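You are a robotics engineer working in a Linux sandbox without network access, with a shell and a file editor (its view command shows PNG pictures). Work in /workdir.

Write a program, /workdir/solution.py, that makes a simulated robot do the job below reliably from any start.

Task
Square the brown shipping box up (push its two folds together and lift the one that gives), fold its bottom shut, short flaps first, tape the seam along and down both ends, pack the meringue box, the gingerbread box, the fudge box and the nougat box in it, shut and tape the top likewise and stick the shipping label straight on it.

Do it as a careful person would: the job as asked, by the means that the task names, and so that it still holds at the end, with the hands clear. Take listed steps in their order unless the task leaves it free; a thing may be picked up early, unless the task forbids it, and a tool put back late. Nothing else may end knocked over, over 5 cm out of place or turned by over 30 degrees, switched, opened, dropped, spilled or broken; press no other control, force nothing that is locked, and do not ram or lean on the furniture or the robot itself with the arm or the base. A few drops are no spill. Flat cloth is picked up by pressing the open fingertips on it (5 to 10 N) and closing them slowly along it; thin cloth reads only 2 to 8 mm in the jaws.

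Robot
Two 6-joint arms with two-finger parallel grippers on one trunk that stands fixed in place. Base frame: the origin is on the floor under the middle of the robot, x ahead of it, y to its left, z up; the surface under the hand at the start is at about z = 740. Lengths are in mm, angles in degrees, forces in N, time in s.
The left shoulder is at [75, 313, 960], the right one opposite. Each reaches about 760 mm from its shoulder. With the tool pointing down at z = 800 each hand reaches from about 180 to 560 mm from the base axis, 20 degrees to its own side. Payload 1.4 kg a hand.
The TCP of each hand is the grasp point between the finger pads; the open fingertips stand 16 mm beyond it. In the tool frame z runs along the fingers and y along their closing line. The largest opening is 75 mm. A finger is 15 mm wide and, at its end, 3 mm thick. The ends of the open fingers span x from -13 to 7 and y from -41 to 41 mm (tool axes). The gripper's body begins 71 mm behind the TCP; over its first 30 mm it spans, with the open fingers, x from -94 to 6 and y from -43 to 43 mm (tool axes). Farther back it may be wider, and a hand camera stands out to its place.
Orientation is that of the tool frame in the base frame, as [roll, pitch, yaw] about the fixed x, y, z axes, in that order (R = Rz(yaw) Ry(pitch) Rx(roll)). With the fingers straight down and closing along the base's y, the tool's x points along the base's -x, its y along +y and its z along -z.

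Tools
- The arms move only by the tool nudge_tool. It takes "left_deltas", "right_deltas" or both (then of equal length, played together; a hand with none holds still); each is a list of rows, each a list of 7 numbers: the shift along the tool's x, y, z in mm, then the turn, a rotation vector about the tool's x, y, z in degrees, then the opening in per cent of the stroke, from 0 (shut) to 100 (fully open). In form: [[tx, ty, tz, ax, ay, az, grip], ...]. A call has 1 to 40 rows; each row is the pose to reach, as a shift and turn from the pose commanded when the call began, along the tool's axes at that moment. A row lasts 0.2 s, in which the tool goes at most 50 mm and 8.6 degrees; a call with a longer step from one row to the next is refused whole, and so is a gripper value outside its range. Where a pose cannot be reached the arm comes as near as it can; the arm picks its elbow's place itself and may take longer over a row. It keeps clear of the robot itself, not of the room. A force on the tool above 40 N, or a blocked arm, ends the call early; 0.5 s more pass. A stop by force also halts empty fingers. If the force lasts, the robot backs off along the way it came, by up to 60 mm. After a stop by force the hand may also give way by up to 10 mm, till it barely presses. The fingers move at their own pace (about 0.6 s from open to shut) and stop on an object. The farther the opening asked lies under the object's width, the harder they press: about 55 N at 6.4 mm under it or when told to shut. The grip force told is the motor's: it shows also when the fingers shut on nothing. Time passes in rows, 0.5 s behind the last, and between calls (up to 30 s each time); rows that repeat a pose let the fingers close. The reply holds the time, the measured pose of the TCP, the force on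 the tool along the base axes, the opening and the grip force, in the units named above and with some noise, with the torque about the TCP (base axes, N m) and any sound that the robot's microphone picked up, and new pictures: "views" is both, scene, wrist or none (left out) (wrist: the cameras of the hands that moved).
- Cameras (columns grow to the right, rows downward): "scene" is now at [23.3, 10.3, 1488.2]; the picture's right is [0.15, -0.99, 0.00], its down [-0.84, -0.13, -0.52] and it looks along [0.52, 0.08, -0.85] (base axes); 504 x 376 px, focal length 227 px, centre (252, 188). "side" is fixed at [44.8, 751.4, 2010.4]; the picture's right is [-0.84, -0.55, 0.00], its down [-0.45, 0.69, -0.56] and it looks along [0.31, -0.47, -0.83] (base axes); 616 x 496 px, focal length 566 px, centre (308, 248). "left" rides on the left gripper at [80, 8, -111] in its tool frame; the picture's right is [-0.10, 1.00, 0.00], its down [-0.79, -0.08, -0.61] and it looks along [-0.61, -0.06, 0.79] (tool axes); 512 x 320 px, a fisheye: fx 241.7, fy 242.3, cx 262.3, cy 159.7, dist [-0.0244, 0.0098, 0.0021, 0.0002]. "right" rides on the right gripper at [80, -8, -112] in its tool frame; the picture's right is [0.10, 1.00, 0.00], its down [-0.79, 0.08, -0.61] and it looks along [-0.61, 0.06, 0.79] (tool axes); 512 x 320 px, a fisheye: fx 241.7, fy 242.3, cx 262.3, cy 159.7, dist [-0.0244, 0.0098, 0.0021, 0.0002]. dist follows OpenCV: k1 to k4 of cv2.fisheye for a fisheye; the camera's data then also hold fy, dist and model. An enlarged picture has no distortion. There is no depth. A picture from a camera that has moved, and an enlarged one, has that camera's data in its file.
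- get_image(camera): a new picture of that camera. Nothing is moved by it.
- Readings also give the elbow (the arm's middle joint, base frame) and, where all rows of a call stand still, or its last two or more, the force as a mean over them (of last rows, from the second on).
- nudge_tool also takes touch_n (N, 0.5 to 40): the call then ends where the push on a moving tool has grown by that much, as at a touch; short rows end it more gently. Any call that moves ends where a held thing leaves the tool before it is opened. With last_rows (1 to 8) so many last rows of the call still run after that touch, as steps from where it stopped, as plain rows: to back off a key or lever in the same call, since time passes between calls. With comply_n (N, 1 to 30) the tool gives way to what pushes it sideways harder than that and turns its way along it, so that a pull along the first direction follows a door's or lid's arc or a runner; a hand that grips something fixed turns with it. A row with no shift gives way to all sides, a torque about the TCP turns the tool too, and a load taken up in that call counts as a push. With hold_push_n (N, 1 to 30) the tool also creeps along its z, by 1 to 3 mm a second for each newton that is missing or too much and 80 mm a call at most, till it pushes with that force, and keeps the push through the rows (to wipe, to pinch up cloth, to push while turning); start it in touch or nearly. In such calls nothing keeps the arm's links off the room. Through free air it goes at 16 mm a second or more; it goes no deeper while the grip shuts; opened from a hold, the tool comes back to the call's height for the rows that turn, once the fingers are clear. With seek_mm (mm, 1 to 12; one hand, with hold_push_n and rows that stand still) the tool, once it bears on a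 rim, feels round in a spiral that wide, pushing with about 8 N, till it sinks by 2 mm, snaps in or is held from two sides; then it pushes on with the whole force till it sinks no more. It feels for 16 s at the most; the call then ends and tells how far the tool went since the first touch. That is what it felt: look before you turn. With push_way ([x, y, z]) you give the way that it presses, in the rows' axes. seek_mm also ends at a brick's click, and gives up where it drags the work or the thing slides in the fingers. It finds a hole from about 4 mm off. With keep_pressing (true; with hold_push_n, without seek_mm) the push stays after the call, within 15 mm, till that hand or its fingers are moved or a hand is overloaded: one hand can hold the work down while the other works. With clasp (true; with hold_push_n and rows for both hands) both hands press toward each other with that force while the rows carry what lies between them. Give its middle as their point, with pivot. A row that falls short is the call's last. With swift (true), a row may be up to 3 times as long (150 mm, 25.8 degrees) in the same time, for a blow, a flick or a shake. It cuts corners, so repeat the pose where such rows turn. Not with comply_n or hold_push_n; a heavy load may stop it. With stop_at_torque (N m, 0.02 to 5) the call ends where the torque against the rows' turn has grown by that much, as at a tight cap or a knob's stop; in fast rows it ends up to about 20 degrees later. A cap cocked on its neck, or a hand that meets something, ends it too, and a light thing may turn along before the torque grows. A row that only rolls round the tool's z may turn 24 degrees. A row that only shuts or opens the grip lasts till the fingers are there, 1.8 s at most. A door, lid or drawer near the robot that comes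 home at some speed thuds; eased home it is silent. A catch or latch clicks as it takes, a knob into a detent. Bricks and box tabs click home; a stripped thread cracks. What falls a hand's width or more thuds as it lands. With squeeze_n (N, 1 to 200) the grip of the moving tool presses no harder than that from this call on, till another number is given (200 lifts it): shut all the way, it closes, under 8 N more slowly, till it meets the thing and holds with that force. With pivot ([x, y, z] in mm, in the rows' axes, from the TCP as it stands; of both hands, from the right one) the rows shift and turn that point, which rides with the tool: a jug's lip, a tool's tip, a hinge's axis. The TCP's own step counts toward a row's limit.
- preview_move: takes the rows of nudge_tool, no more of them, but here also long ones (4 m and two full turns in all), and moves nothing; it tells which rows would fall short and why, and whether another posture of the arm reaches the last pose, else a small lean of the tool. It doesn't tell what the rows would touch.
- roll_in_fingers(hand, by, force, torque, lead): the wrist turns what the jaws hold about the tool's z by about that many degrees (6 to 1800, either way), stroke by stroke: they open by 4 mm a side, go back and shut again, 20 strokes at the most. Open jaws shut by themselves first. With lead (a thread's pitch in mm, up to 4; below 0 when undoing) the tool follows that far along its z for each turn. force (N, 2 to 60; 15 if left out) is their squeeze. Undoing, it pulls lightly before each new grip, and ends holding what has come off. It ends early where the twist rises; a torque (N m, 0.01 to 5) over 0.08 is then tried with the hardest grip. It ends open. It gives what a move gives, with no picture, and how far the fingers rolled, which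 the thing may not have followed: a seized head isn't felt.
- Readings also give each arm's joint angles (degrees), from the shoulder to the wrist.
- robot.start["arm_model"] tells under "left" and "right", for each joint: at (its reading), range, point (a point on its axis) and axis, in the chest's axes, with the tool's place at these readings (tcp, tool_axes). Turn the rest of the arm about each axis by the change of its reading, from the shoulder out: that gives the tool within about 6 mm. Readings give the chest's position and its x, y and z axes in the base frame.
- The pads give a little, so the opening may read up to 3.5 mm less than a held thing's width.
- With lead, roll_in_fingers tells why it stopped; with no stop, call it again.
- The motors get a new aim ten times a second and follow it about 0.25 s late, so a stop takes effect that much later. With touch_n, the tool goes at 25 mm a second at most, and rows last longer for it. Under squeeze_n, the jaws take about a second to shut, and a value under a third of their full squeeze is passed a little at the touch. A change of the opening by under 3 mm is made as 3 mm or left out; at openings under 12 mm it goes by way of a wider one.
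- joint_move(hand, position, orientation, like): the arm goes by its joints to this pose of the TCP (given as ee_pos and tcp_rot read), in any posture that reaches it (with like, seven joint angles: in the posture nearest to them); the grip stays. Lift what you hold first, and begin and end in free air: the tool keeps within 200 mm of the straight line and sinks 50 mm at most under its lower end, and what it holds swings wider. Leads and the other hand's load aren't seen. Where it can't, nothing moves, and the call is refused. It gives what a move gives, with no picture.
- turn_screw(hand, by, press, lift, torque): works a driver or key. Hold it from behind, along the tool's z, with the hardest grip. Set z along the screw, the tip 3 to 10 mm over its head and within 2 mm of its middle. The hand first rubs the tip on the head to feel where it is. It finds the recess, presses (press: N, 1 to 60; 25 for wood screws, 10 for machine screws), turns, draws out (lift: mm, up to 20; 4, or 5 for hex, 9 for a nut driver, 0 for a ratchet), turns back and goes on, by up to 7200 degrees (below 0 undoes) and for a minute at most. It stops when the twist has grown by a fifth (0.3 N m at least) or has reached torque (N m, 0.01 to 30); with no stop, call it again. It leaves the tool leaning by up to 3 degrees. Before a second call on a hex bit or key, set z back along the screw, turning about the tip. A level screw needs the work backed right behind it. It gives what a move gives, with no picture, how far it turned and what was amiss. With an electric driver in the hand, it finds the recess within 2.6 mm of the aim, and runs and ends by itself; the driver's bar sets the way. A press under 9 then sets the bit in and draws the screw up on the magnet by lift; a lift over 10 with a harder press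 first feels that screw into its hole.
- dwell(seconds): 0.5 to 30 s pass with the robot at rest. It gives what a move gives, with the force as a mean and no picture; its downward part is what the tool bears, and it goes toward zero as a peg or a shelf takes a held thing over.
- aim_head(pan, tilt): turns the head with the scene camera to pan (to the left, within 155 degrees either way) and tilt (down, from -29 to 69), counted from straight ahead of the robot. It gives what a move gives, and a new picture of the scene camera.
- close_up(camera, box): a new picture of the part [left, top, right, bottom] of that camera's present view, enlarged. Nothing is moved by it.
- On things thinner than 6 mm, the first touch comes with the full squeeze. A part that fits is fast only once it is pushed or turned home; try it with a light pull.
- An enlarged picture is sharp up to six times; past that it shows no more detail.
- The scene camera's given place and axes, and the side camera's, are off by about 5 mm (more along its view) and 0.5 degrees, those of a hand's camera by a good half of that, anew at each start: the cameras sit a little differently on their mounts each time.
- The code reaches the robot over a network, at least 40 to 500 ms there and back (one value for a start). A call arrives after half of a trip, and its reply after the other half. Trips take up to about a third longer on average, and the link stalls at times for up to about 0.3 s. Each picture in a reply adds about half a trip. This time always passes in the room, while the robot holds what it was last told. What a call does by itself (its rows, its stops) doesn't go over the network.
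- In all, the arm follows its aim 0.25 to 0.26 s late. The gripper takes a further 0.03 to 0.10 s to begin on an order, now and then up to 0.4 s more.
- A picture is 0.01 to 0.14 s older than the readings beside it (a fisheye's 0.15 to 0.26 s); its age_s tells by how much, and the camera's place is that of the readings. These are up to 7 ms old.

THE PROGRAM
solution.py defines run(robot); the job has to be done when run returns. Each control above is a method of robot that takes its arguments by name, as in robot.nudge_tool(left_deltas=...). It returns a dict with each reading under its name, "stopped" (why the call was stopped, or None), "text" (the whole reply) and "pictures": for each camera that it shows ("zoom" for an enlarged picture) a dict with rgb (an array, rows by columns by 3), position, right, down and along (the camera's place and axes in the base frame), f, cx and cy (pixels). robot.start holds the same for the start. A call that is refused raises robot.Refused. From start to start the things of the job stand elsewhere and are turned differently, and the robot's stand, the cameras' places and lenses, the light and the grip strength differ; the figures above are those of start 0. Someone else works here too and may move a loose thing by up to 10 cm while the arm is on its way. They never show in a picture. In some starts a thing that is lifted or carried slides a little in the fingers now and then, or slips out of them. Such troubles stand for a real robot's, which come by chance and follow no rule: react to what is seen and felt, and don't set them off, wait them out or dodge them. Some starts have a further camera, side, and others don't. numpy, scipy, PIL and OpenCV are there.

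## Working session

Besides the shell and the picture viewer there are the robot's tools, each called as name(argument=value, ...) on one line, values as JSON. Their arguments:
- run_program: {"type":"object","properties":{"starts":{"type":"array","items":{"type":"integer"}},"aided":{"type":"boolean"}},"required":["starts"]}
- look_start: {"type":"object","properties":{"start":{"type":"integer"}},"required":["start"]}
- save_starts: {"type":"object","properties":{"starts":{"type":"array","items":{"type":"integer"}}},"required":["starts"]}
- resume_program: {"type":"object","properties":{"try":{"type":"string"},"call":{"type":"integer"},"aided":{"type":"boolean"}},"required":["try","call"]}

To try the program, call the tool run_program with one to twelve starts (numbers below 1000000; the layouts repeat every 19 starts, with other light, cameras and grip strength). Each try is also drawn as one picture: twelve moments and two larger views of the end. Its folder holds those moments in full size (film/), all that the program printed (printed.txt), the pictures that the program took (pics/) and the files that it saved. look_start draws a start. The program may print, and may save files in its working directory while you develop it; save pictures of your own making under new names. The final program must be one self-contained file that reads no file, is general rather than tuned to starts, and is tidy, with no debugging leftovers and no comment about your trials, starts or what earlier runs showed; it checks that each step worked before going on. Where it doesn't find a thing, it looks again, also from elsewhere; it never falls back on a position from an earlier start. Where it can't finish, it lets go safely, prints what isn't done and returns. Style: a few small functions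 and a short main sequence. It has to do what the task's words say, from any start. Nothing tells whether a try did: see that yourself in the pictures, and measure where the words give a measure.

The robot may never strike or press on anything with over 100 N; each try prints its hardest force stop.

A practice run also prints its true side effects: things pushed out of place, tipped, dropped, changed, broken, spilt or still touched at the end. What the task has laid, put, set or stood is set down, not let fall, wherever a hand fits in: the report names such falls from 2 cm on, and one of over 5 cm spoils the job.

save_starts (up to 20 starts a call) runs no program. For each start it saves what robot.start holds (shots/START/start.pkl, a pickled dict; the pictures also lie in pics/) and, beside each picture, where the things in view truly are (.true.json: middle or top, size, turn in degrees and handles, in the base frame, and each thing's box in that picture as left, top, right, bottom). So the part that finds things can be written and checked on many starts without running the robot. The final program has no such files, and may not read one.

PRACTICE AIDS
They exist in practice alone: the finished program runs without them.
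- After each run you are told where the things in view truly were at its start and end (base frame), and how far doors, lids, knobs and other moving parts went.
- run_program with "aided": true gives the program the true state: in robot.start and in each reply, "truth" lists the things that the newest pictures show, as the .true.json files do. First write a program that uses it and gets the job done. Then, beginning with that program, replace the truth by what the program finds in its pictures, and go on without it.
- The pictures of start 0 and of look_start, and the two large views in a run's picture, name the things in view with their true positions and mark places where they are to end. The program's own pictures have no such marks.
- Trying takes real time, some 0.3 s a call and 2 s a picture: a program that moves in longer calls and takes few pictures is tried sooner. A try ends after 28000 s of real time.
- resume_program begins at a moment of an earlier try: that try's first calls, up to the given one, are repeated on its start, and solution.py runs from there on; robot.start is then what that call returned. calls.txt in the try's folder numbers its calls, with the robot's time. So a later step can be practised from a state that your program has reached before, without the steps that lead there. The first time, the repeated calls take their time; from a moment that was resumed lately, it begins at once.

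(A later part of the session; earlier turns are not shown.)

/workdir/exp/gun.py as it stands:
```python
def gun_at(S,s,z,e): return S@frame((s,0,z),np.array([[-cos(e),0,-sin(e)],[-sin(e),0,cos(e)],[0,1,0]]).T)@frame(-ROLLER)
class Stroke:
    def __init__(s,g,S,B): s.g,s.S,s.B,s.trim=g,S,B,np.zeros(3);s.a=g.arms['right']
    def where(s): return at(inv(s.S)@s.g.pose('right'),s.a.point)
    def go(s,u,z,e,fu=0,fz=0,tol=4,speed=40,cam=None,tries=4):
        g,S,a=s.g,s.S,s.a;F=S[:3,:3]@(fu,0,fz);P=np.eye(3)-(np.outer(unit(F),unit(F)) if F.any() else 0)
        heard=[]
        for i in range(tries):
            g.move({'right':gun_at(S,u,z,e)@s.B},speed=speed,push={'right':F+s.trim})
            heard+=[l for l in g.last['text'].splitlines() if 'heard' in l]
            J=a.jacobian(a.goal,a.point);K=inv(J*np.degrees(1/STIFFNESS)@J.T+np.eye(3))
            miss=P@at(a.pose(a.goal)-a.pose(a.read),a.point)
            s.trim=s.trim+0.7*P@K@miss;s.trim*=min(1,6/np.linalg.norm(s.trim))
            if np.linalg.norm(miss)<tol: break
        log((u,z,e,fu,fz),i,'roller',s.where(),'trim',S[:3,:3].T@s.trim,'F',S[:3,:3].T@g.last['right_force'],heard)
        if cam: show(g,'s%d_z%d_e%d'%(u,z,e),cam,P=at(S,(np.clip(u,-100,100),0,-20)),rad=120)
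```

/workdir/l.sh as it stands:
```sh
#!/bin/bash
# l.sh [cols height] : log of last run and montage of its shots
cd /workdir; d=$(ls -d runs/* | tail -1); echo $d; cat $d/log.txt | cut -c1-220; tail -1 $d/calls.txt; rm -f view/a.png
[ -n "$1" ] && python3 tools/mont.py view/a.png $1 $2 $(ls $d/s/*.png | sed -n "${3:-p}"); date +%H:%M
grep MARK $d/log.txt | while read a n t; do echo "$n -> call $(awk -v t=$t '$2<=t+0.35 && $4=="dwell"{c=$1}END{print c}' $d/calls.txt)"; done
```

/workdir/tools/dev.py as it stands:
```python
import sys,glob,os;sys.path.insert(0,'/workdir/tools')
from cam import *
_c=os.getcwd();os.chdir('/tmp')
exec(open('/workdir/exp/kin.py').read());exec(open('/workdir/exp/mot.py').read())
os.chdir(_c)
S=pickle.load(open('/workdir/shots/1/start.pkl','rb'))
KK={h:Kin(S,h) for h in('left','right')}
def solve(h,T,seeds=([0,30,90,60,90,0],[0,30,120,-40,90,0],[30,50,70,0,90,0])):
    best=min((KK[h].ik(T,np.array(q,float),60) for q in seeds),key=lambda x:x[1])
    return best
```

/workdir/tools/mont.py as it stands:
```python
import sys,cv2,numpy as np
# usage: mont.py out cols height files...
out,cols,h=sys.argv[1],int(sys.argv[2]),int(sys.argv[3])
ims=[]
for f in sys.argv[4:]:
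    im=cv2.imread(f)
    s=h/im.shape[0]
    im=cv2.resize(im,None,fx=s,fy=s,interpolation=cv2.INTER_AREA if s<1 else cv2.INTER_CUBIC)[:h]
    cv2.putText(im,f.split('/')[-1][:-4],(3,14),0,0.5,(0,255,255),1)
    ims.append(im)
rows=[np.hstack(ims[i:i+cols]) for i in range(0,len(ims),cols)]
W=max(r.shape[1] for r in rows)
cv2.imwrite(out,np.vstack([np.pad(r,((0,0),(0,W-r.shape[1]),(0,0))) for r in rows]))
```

resume_program(try="078_start1", call=772, aided=true)

```text
start 1: the program ran to its end; ended at 2185 s after 402 calls; force stops 0; side effects: order front top is still touched; picture: runs/079_start1/film.png
truly, at the start (base frame, mm): meringue box middle [409.0, 337.0, 761.0], turned -169.0 degrees; brown shipping box inside top [433.0, 180.0, 823.0], turned -90.0 degrees; gingerbread box middle [401.0, 509.0, 757.0], turned -46.0 degrees; fudge box middle [491.0, -370.0, 755.0], turned 93.0 degrees; nougat box middle [379.0, -408.0, 754.0], turned 130.0 degrees; shipping label middle [583.0, 400.0, 815.0], turned -90.0 degrees; short toadstool stem middle [448.0, -570.0, 777.0], turned -90.0 degrees; tall toadstool stem middle [498.0, -620.0, 788.0], turned -90.0 degrees; chocolate fir middle [548.0, -570.0, 795.0], turned -90.0 degrees; red tape gun middle [486.0, -204.0, 769.0], turned -2.0 degrees; short toadstool stem middle [448.0, -670.0, 777.0], turned -90.0 degrees; chocolate fir middle [548.0, -620.0, 795.0], turned -90.0 degrees; cake pillar middle [598.0, -570.0, 801.0], turned -90.0 degrees; drying block middle [523.0, -645.0, 754.0], turned -90.0 degrees; chocolate fir middle [548.0, -670.0, 795.0], turned -90.0 degrees; cake pillar middle [598.0, -620.0, 801.0], turned -90.0 degrees
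truly, at the end (base frame, mm): brown shipping box middle [217.0, 184.0, 782.0], turned 110.0 degrees; meringue box middle [349.0, 183.0, 777.0], turned 112.0 degrees; brown shipping box inside top [299.0, 213.0, 749.0], turned 110.0 degrees; gingerbread box middle [290.0, 158.0, 764.0], turned -66.0 degrees; fudge box middle [246.0, 271.0, 756.0], turned -71.0 degrees; nougat box middle [298.0, 285.0, 762.0], turned -68.0 degrees; shipping label middle [583.0, 400.0, 815.0], turned -90.0 degrees; brown shipping box right top flap middle [261.0, 280.0, 837.0], turned to 87.8 degrees (shut 90.0, open 0.0); brown shipping box right wall middle [253.0, 319.0, 787.0], turned to 89.3 degrees (shut 90.0, open 0.0); brown shipping box back top flap middle [327.0, 232.0, 875.0], turned to 51.5 degrees (shut 90.0, open 0.0); short toadstool stem middle [448.0, -570.0, 777.0], turned -90.0 degrees; brown shipping box back wall middle [368.0, 243.0, 804.0], turned to 90.7 degrees (shut 90.0, open 0.0); brown shipping box front top flap middle [196.0, 181.0, 870.0], turned to -11.7 degrees (shut 90.0, open 0.0); brown shipping box right bottom flap middle [275.0, 281.0, 743.0], turned to 89.7 degrees (shut 90.0, open 0.0); short toadstool stem middle [448.0, -670.0, 777.0], turned -90.0 degrees; tall toadstool stem middle [498.0, -620.0, 788.0], turned -90.0 degrees
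truly, parts that move: brown shipping box right top flap turns from 90 (shut) to 0 (open) degrees: 0.4 at the start, 0.4 to 136.3 on the way, 87.8 at the end; brown shipping box front top flap turns from 90 (shut) to 0 (open) degrees: 0.5 at the start, -31.8 to 1.2 on the way, -11.7 at the end; brown shipping box right wall turns from 90 (shut) to 0 (open) degrees: 89.5 at the start, 89.3 to 89.5 on the way, 89.3 at the end; brown shipping box back top flap turns from 90 (shut) to 0 (open) degrees: 0.7 at the start, 0.1 to 89.1 on the way, 51.5 at the end; brown shipping box right bottom flap turns from 90 (shut) to 0 (open) degrees: 89.7 at the start, 89.7 to 89.7 on the way, 89.7 at the end; brown shipping box front bottom flap turns from 90 (shut) to 0 (open) degrees: 90 at the start, 89.6 to 90 on the way, 89.6 at the end; brown shipping box left top flap turns from 90 (shut) to 0 (open) degrees: -0 at the start, -0.2 to 127.2 on the way, 86.7 at the end; brown shipping box back wall turns from 90 (shut) to 0 (open) degrees: 90.5 at the start, 90.5 to 90.7 on the way, 90.7 at the end
```

```bash
cd /workdir && ./l.sh 7 215
```

```text
runs/079_start1
by |  | in [416.0, 48.0, 748.0] 102.0 | tips [374.2 175.6 896.3] [431.9 -85.9 897.7]
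f30 | ltf=20 rtf=17 | in [417.0, 48.0, 748.0] 102.0 | tips [385.  138.9 891.4] [424.7 -49.4 891.1]
f90 | ltf=91 rtf=93 | in [417.0, 48.0, 748.0] 102.0 | tips [390.3 102.3 838.7] [415.4 -13.4 839.5]
f120 | ltf=118 rtf=124 | in [417.0, 48.0, 748.0] 102.0 | tips [388.6 105.8 810.1] [414.6 -14.5 811.2]
held | ltf=127 rtf=136 | in [417.0, 48.0, 748.0] 102.0 | tips [387.3 111.8 798.7] [414.5 -18.7 799.6]
free | ltf=77 rtf=82 | in [416.0, 48.0, 748.0] 102.0 | tips [386.9 154.9 972.9] [433.7 -65.5 968.7]
box 90 [405.1  44.2 792.5] 12.0 0.58
box 86 [407.7  44.6 792.5] 15.1 0.41
box 94 [407.8  45.5 792.5] 8.3 0.43
MARK short 1510.5
hold | ltf=90 rtf=89 | in [416.0, 48.0, 748.0] 102.0 | tips [ 252.5  473.9 1002.5] [386.4  42.1 841.8]
pinch | ltf=92 rtf=90 | in [417.0, 48.0, 748.0] 102.0 | tips [467.  144.6 894.2] [386.1  42.2 839.4]
bent | btf=65 ftf=-31 ltf=92 rtf=91 | in [419.0, 46.0, 748.0] 102.0 | tips [419.3 134.8 864. ] [387.8  40.6 838.4]
over | btf=65 ftf=-32 ltf=88 rtf=88 | in [419.0, 46.0, 748.0] 102.0 | tips [419.9 134.6 866.1] [435.9  37.9 872. ]
out | btf=67 ftf=-16 ltf=88 rtf=88 | in [408.0, 46.0, 748.0] 104.0 | tips [429.2 168.8 962.9] [434.9  36.4 866.9]
flat | btf=88 ftf=-16 ltf=90 rtf=90 | in [408.0, 46.0, 748.0] 104.0 | tips [422.2 169.1 954.8] [428.9  32.2 846.4]
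pinch | btf=89 ftf=-17 ltf=90 rtf=90 | in [408.0, 46.0, 748.0] 104.0 | tips [308.1 109.7 895.9] [428.2  32.1 845.4]
bent | btf=89 ftf=-17 ltf=90 rtf=90 | in [408.0, 46.0, 748.0] 104.0 | tips [352.8 122.2 844.9] [427.8  31.7 844.8]
rightoff | btf=85 ftf=-16 ltf=89 rtf=89 | in [408.0, 46.0, 748.0] 104.0 | tips [353.  122.1 849.6] [400.   29.  947.4]
moved | btf=52 ftf=-23 ltf=87 rtf=88 | in [399.0, 44.0, 748.0] 108.0 | tips [347.5   7.3 887.2] [397.8  29.8 951.2]
out | btf=52 ftf=-16 ltf=87 rtf=88 | in [377.0, 40.0, 748.0] 103.0 | tips [308.8   8.7 972.7] [397.8  29.8 951.2]
end |  | in [377.0, 40.0, 748.0] 103.0 | tips [255.4 472.8 998.6] [ 246.  -489.3  993.7]
box 90 [467.1  34.2 792.5] 55.2 0.16
box 86 [473.6  41.9 792.5] 59.7 0.16
box 94 [464.9  30.3 792.5] 52.3 0.17
MARK long 1659.3
gun [ 382.7 -214.4  769. ] -2.6 0.84 rel [-3.5  5.7  0. ] [ 0.   0.  -0.8]
lifted | btf=52 ftf=-16 ltf=87 | in [377.0, 40.0, 748.0] 103.0 | tips [ 255.8  474.7 1000.3] [ 406.6 -220.1  875.9]
[1.6 0.9 1.  1. ]
[2.1 5.4 1.6 1. ]
gun [ 329.2   -1.1 1124.8] 3.7 0.82 rel [-1.6  0.9 -0.4] [ 0.   4.  -1.2]
MARK wield 1776.4
half | btf=66 ftf=-16 ltf=88 rtf=88 | in [377.0, 40.0, 748.0] 103.0 | tips [392.5  76.1 854.2] [ 638.6  -95.3 1045.4]
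shut | btf=82 ftf=-16 ltf=89 rtf=89 | in [388.0, 39.0, 764.0] 107.0 | tips [412.5  76.1 846.2] [ 639.2  -95.2 1045.8]
(-140.0, -70, 97, 0, 0) [-139.5   -1.   -68.3] trim [-0.3 -1.2 -2.8] L [69.  -3.4  1.5] []
(-127.0, -70, 97, 0, 0) [-126.1    0.2  -75. ] trim [-0.2  0.6  1.4] L [69.9 -3.3  0.2] []
(-126.0, -70, 97, 8, 0) [-52.8   3.7 -71. ] trim [-0.  -0.   1.2] L [69.9 -3.3  0.2] []
(-126.0, -55, 97, 8, 0) [-55.    0.9 -56.7] trim [ 0.  -0.1  1.3] L [69.9 -3.3  0.2] []
(-126.0, -40, 97, 8, 0) [-57.1  -1.8 -39.1] trim [-0.   0.2  1.4] L [69.9 -3.3  0.2] []
(-126.0, -25, 97, 8, 0) [-58.6  -3.6 -23.3] trim [-0.   0.8  1.5] L [69.7 -3.3  0.9] []
(-126.0, -12, 97, 8, 0) [-59.3  -3.3  -9.9] trim [-0.   1.8  1.7] L [69.7 -3.3  0.9] []
wall1 | btf=82 ftf=-16 ltf=89 rtf=89 | in [389.0, 39.0, 763.0] 107.0 | tips [411.8  75.6 845.9] [ 586.1  -35.5 1002.4]
(-126.0, -6, 97, 6, 0) [-64.9  -1.6  -5.2] trim [-0.   2.1  1.7] L [69.7 -3.3  0.9] []
(-127.0, -6, 97, 0.01, 0) [-117.3    2.4   -6. ] trim [ 0.  -0.4  1.1] L [69.7 -3.3  0.9] []
(-128.0, 20, 97, 0, 0) [-125.4   -0.5   25.4] trim [-1.  -0.5 -1.3] L [69.7 -3.6  0.9] []
(-99, 18, 97, 0, 0) [-101.7    0.1   15.6] trim [ 0.  -0.3  0.5] L [69.4 -3.7  1.2] []
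(-99, 12.0, 97, 0, 2) [-97.8   1.8   8.4] trim [-0.1 -2.5 -0. ] L [69.4 -3.7  1.2] []
(-99, 12.0, 97, 0, 5) [-98.1   2.   -0.2] trim [-0.6 -5.3 -0. ] L [69.4 -3.7  1.2] []
(-99, 12.0, 97, 0, 8) [-97.7   3.5 -11. ] trim [-0.3 -6.  -0. ] L [69.3 -2.9  1.2] []
(-85, 12.0, 92, 0, 8) [-79.5  13.5 -27.7] trim [-0.4 -6.  -0. ] L [69.3 -2.9  1.2] []
(-55, 12.0, 83, 0, 8) [-74.5  18.2 -24.9] trim [ 1.2 -5.9 -0. ] L [69.3 -2.9  1.2] []
(-20, 12.0, 72, 0, 8) [-68.3  29.2 -18.9] trim [ 2.2 -5.6 -0. ] L [70.5 -2.1  0.8] []
mid | btf=81 ftf=-16 ltf=89 rtf=89 | in [388.0, 39.0, 762.0] 107.0 | tips [410.5  75.1 845.8] [ 487.    12.6 1004.5]
(15, 12.0, 62, 0, 8) [ 25.7  26.3 -29. ] trim [-2.  -5.7 -0. ] L [ 441.  -220.6  154.9] []
(50, 12.0, 55, 0, 8) [ 42.   24.4 -15.5] trim [-1.4 -5.8 -0. ] L [ 441.3 -221.6  155.3] []
(80, 12.0, 50, 0, 8) [ 71.2  21.7 -13.1] trim [-1.4 -5.8 -0. ] L [ 441.5 -222.   155.8] []
(100, 12.0, 47, 0, 8) [ 91.7  17.3 -10.5] trim [-1.2 -5.9 -0. ] L [ 441.4 -222.4  156.2] []
top | btf=56 ftf=-16 ltf=87 rtf=88 | in [314.0, 203.0, 749.0] 117.0 | tips [ 251.8  476.3 1001.2] [314.9 150.1 988.7]
UNREACH 1 left travel [ 11.9  73.8  12.7  98.2  46.4 -36.2] 18.20796900196092
UNREACH 2 left 5 [ 11.9  74.4  12.7  88.   46.4 -36.2]
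UNREACH 3 left 5 [ 11.9  75.1  12.7  88.9  46.4 -36.2]
STOP None ['left hand out of reach, approached as far as the arm can: row 2 (row 2: the arm would meet the other arm; short by 6.0 mm and 1.0 degrees)']
STOP None ['left hand out of reach, approached as far as the arm can: row 1 (row 1: the arm would meet the other arm; short by 8.0 mm and 2.0 degrees)']
press | btf=56 ftf=-16 ltf=87 rtf=88 | in [314.0, 203.0, 749.0] 118.0 | tips [520.9  87.1 817.5] [315.  152.  990.4]
STOP None ['right hand out of reach, approached as far as the arm can: row 2 (row 2: the arm would meet the other arm; short by 4.0 mm and 1.0 degrees)']
STOP None ['right hand out of reach, approached as far as the arm can: row 2 (row 2: the arm would meet the other arm; short by 10.0 mm and 2.0 degrees)']
(106, 12.0, 47, 0, 6) [ 89.7  20.7 -12.5] trim [-1.2 -5.9 -0. ] L [ -9.6 -79.2 -27.9] []
STOP None ['right hand out of reach, approached as far as the arm can: row 2 (row 2: the arm would meet the other arm; short by 23.0 mm and 4.0 degrees)']
STOP None ['right hand out of reach, approached as far as the arm can: row 2 (row 2: the arm would meet the other arm; short by 24.0 mm and 4.0 degrees)']
STOP None ['right hand out of reach, approached as far as the arm can: row 2 (row 2: the arm would meet the other arm; short by 22.0 mm and 4.0 degrees)']
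STOP None ['right hand out of reach, approached as far as the arm can: row 2 (row 2: the arm would meet the other arm; short by 22.0 mm and 4.0 degrees)']
(106, 13.0, 47, 0, 0.01) [ 89.1  23.4 -14.4] trim [-1.3 -5.9 -0. ] L [ -8.9 -78.9 -28.7] []
STOP None ['right hand out of reach, approached as far as the arm can: row 2 (row 2: the arm would meet the other arm; short by 13.0 mm and 2.0 degrees)']
STOP None ['right hand out of reach, approached as far as the arm can: row 2 (row 2: the arm would meet the other arm; short by 12.0 mm and 2.0 degrees)']
STOP None ['right hand out of reach, approached as far as the arm can: row 2 (row 2: the arm would meet the other arm; short by 11.0 mm and 2.0 degrees)']
STOP None ['right hand out of reach, approached as far as the arm can: row 2 (row 2: the arm would meet the other arm; short by 10.0 mm and 2.0 degrees)']
(134.0, 14.0, 47, 0, 0) [ 93.9  27.5 -15. ] trim [-0.8 -5.9  0.4] L [ -9.2 -79.  -28.3] []
STOP None ['right hand out of reach, approached as far as the arm can: row 3 (row 3: the arm would meet the other arm; short by 14.0 mm and 3.0 degrees)']
STOP None ['right hand out of reach, approached as far as the arm can: row 2 (row 2: the arm would meet the other arm; short by 14.0 mm and 3.0 degrees)']
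STOP None ['right hand out of reach, approached as far as the arm can: row 2 (row 2: the arm would meet the other arm; short by 14.0 mm and 3.0 degrees)']
STOP None ['right hand out of reach, approached as far as the arm can: row 2 (row 2: the arm would meet the other arm; short by 14.0 mm and 3.0 degrees)']
(132.0, -15, 47, 0, 0) [103.3  20.5  -7.5] trim [-0.3 -6.   0.6] L [ -8.8 -78.8 -28.7] []
STOP None ['right hand out of reach, approached as far as the arm can: row 2 (row 2: the arm would meet the other arm; short by 8.0 mm and 2.0 degrees)']
STOP None ['right hand out of reach, approached as far as the arm can: row 2 (row 2: the arm would meet the other arm; short by 12.0 mm and 2.0 degrees)']
STOP None ['right hand out of reach, approached as far as the arm can: row 2 (row 2: the arm would meet the other arm; short by 12.0 mm and 2.0 degrees)']
STOP None ['right hand out of reach, approached as far as the arm can: row 2 (row 2: the arm would meet the other arm; short by 14.0 mm and 3.0 degrees)']
(126.0, -15, 47, -2, 0) [105.6  17.7  -6. ] trim [-0.  -6.   0.2] L [ -8.5 -78.6 -29.1] []
STOP None ['right hand out of reach, approached as far as the arm can: row 2 (row 2: the arm would meet the other arm; short by 12.0 mm and 2.0 degrees)']
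STOP None ['right hand out of reach, approached as far as the arm can: row 2 (row 2: the arm would meet the other arm; short by 11.0 mm and 2.0 degrees)']
STOP None ['right hand out of reach, approached as far as the arm can: row 2 (row 2: the arm would meet the other arm; short by 12.0 mm and 2.0 degrees)']
STOP None ['right hand out of reach, approached as far as the arm can: row 2 (row 2: the arm would meet the other arm; short by 13.0 mm and 2.0 degrees)']
(126.0, -15, 47, -5, 0) [105.6  17.9  -6.8] trim [-0.  -6.   0.1] L [ -8.4 -78.6 -28.6] []
STOP None ['right hand out of reach, approached as far as the arm can: row 2 (row 2: the arm would meet the other arm; short by 10.0 mm and 2.0 degrees)']
STOP None ['right hand out of reach, approached as far as the arm can: row 2 (row 2: the arm would meet the other arm; short by 11.0 mm and 2.0 degrees)']
STOP None ['right hand out of reach, approached as far as the arm can: row 2 (row 2: the arm would meet the other arm; short by 12.0 mm and 2.0 degrees)']
STOP None ['right hand out of reach, approached as far as the arm can: row 2 (row 2: the arm would meet the other arm; short by 11.0 mm and 2.0 degrees)']
(126.0, -15, 47, -8, 0) [102.4  21.8 -10.8] trim [-0.  -5.9  1. ] L [ -8.7 -78.8 -28.7] []
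wall2 | btf=52 ftf=-16 ltf=87 rtf=88 | in [308.0, 202.0, 750.0] 110.0 | tips [520.   87.3 816.3] [306.9 149.4 991.6]
STOP None ['right hand out of reach, approached as far as the arm can: row 9 (row 9: the arm would meet the other arm; short by 4.0 mm and 2.0 degrees)']
(126.0, -30, 47, -8, 0) [ 83.6   3.7 -14.1] trim [-0.  -4.8 -3.6] L [ -8.7 -78.8 -28.7] []
(126.0, -45, 47, -8, 0) [ 82.8   2.5 -24. ] trim [-0.  -4.1 -4.3] L [ -8.4 -78.6 -29.1] []
(126.0, -66, 47, -8, 0) [ 81.   -1.5 -34.4] trim [-0.  -3.8 -4.6] L [ -8.4 -78.6 -29.1] []
down | btf=58 ftf=-16 ltf=87 rtf=88 | in [307.0, 203.0, 750.0] 111.0 | tips [519.6  87.4 815.9] [321.9 151.3 962.2]
(126.0, -66, 53, -6, 0) [ 76.5   9.  -55.7] trim [-0.  -4.5 -3.9] L [ -8.2 -79.5 -29.1] []
(126.0, -66, 59, -6, 0) [ 79.9   9.3 -65.5] trim [-0.  -4.8 -3.6] L [ -8.2 -79.5 -29.1] []
(156.0, -66, 60, 0, 0) [114.3   0.8 -54.7] trim [ 5.5 -0.4 -2.3] L [ -8.5 -79.6 -29.1] []
STOP None ['right hand out of reach, approached as far as the arm can: row 1 (row 1: the arm would meet the other arm; short by 20.0 mm and 1.0 degrees)']
STOP None ['right hand out of reach, approached as far as the arm can: row 4 (row 4: the arm would meet the other arm; short by 8.0 mm and 1.0 degrees)']
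STOP None ['right hand out of reach, approached as far as the arm can: row 3 (row 3: the arm would meet the other arm; short by 9.0 mm and 1.0 degrees)']
STOP None ['right hand out of reach, approached as far as the arm can: row 3 (row 3: the arm would meet the other arm; short by 8.0 mm and 1.0 degrees)']
(156.0, 40, 60, 0, 0) [111.7  19.7 -48.2] trim [ 5.7 -1.2 -1.4] L [ -8.8 -79.7 -28.3] []
UNREACH 20 left 12 [ 11.9  76.1  12.7  95.8  46.4 -36.2]
off | btf=56 ftf=-12 ltf=87 rtf=88 | in [299.0, 213.0, 749.0] 112.0 | tips [253.3 472.9 999.9] [324.9 138.5 962.7]
route right 7 (0, 25) -41.63464991454623 111.3691253744569
[-0.9  1.2 -0.5  1. ]
[-1.  -4.   0.8  1. ]
gun [ 338.9   -2.  1131.1] -1.6 0.78 rel [ 8.6 -1.1  1.7] [-0.  -1.7 -1.8]
put | btf=52 ftf=-12 rtf=88 | in [299.0, 213.0, 749.0] 111.0 | tips [ 253.1  474.9 1003.8] [ 414.7 -217.   839.5]
box 90 [450.8  56.7 792.5] 34.0 0.14
box 86 [440.8  47.1 792.5] 34.3 0.14
box 94 [451.1  63.1 792.5] 34.2 0.14
end | btf=52 ftf=-12 rtf=88 | in [299.0, 213.0, 749.0] 110.0 | tips [ 253.4  475.2 1004.2] [ 250.1 -499.1  998.3]
endS | btf=52 ftf=-12 rtf=88 | in [299.0, 213.0, 749.0] 110.0 | tips [ 253.4  475.2 1004.2] [ 250.1 -499.1  998.3]
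MARK taped 2185.0
1174 2185.0 s dwell
12:47
short -> call 805
long -> call 875
wield -> call 934
taped -> call 1174
```

View /workdir/view/a.png

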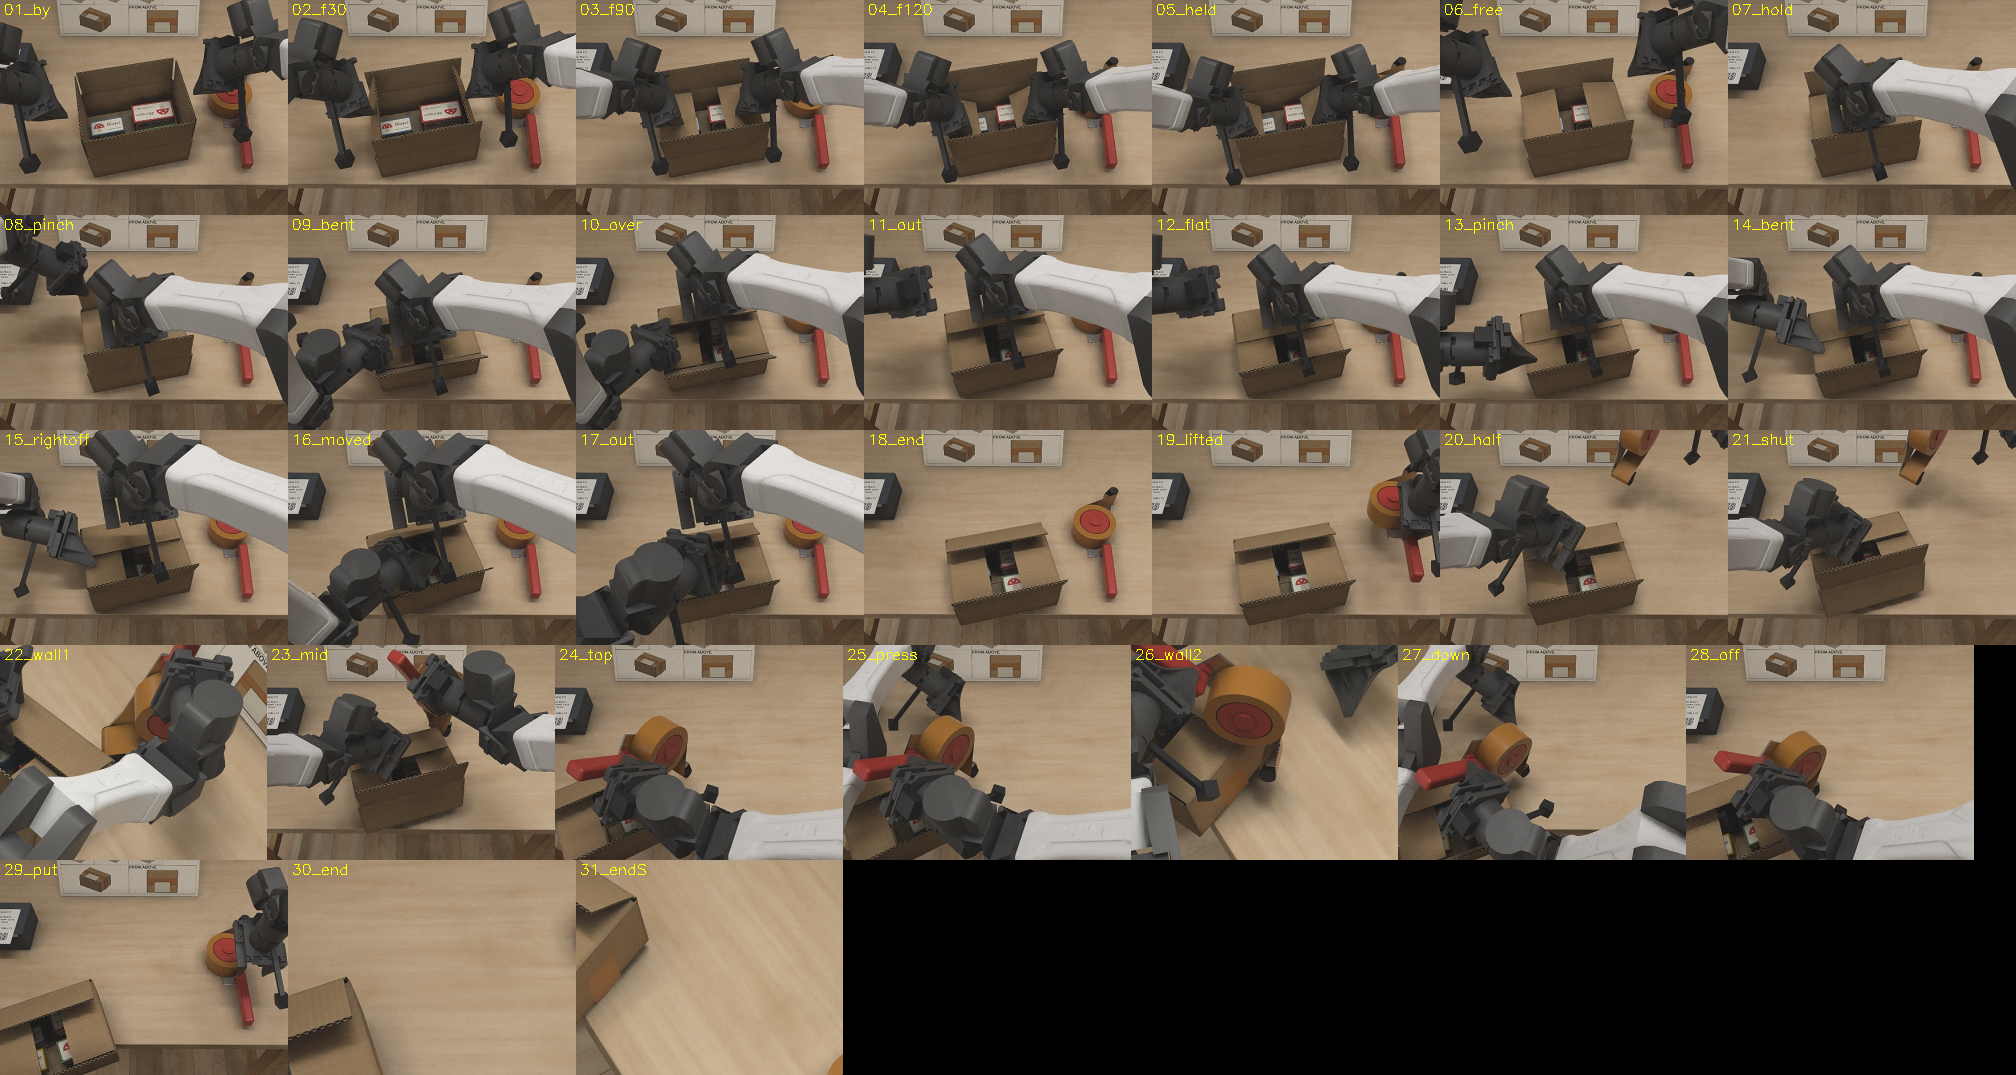

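```bash
cd /workdir && ls && ls src exp tools && wc -l src/*.py && cat mk.sh l.sh
```

```text
__pycache__
exp
l.sh
mk.sh
pics
runs
shots
solution.py
src
start0
tools
view
exp:
dev.py
e1.py
e10.py
e11.py
e12.py
e13.py
e14.py
e15.py
e16.py
e17.py
e18.py
e19.py
e2.py
e20.py
e21.py
e22.py
e23.py
e24.py
e25.py
e26.py
e27.py
e28.py
e29.py
e3.py
e30.py
e31.py
e32.py
e33.py
e34.py
e35.py
e36.py
e37.py
e38.py
e39.py
e4.py
e40.py
e41.py
e5.py
e6.py
e7.py
e8.py
e9.py
gun.py
kin.py
mot.py
poses45.npy

src:
a_geom.py
b_vision.py
c_robot.py
d_box.py
e_square.py
f_clasp.py
g_flaps.py
h_gun.py
i_tape.py
j_pack.py

tools:
cal1.py
cal2.py
cal3.py
cal4.py
cam.py
dev.py
fit.py
lay.py
mont.py
ov.py
pick.py
sheet.py
sub.py
v.py
   87 src/a_geom.py
  100 src/b_vision.py
  434 src/c_robot.py
   32 src/d_box.py
  102 src/e_square.py
   52 src/f_clasp.py
  124 src/g_flaps.py
  103 src/h_gun.py
   83 src/i_tape.py
   63 src/j_pack.py
 1180 total
#!/bin/bash
cd /workdir; cat src/[a-y]_*.py exp/dev.py exp/gun.py exp/$1.py > solution.py; python3 -m py_compile solution.py
#!/bin/bash
# l.sh [cols height] : log of last run and montage of its shots
cd /workdir; d=$(ls -d runs/* | tail -1); echo $d; cat $d/log.txt | cut -c1-220; tail -1 $d/calls.txt; rm -f view/a.png
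[ -n "$1" ] && python3 tools/mont.py view/a.png $1 $2 $(ls $d/s/*.png | sed -n "${3:-p}"); date +%H:%M
grep MARK $d/log.txt | while read a n t; do echo "$n -> call $(awk -v t=$t '$2<=t+0.35 && $4=="dwell"{c=$1}END{print c}' $d/calls.txt)"; done
```

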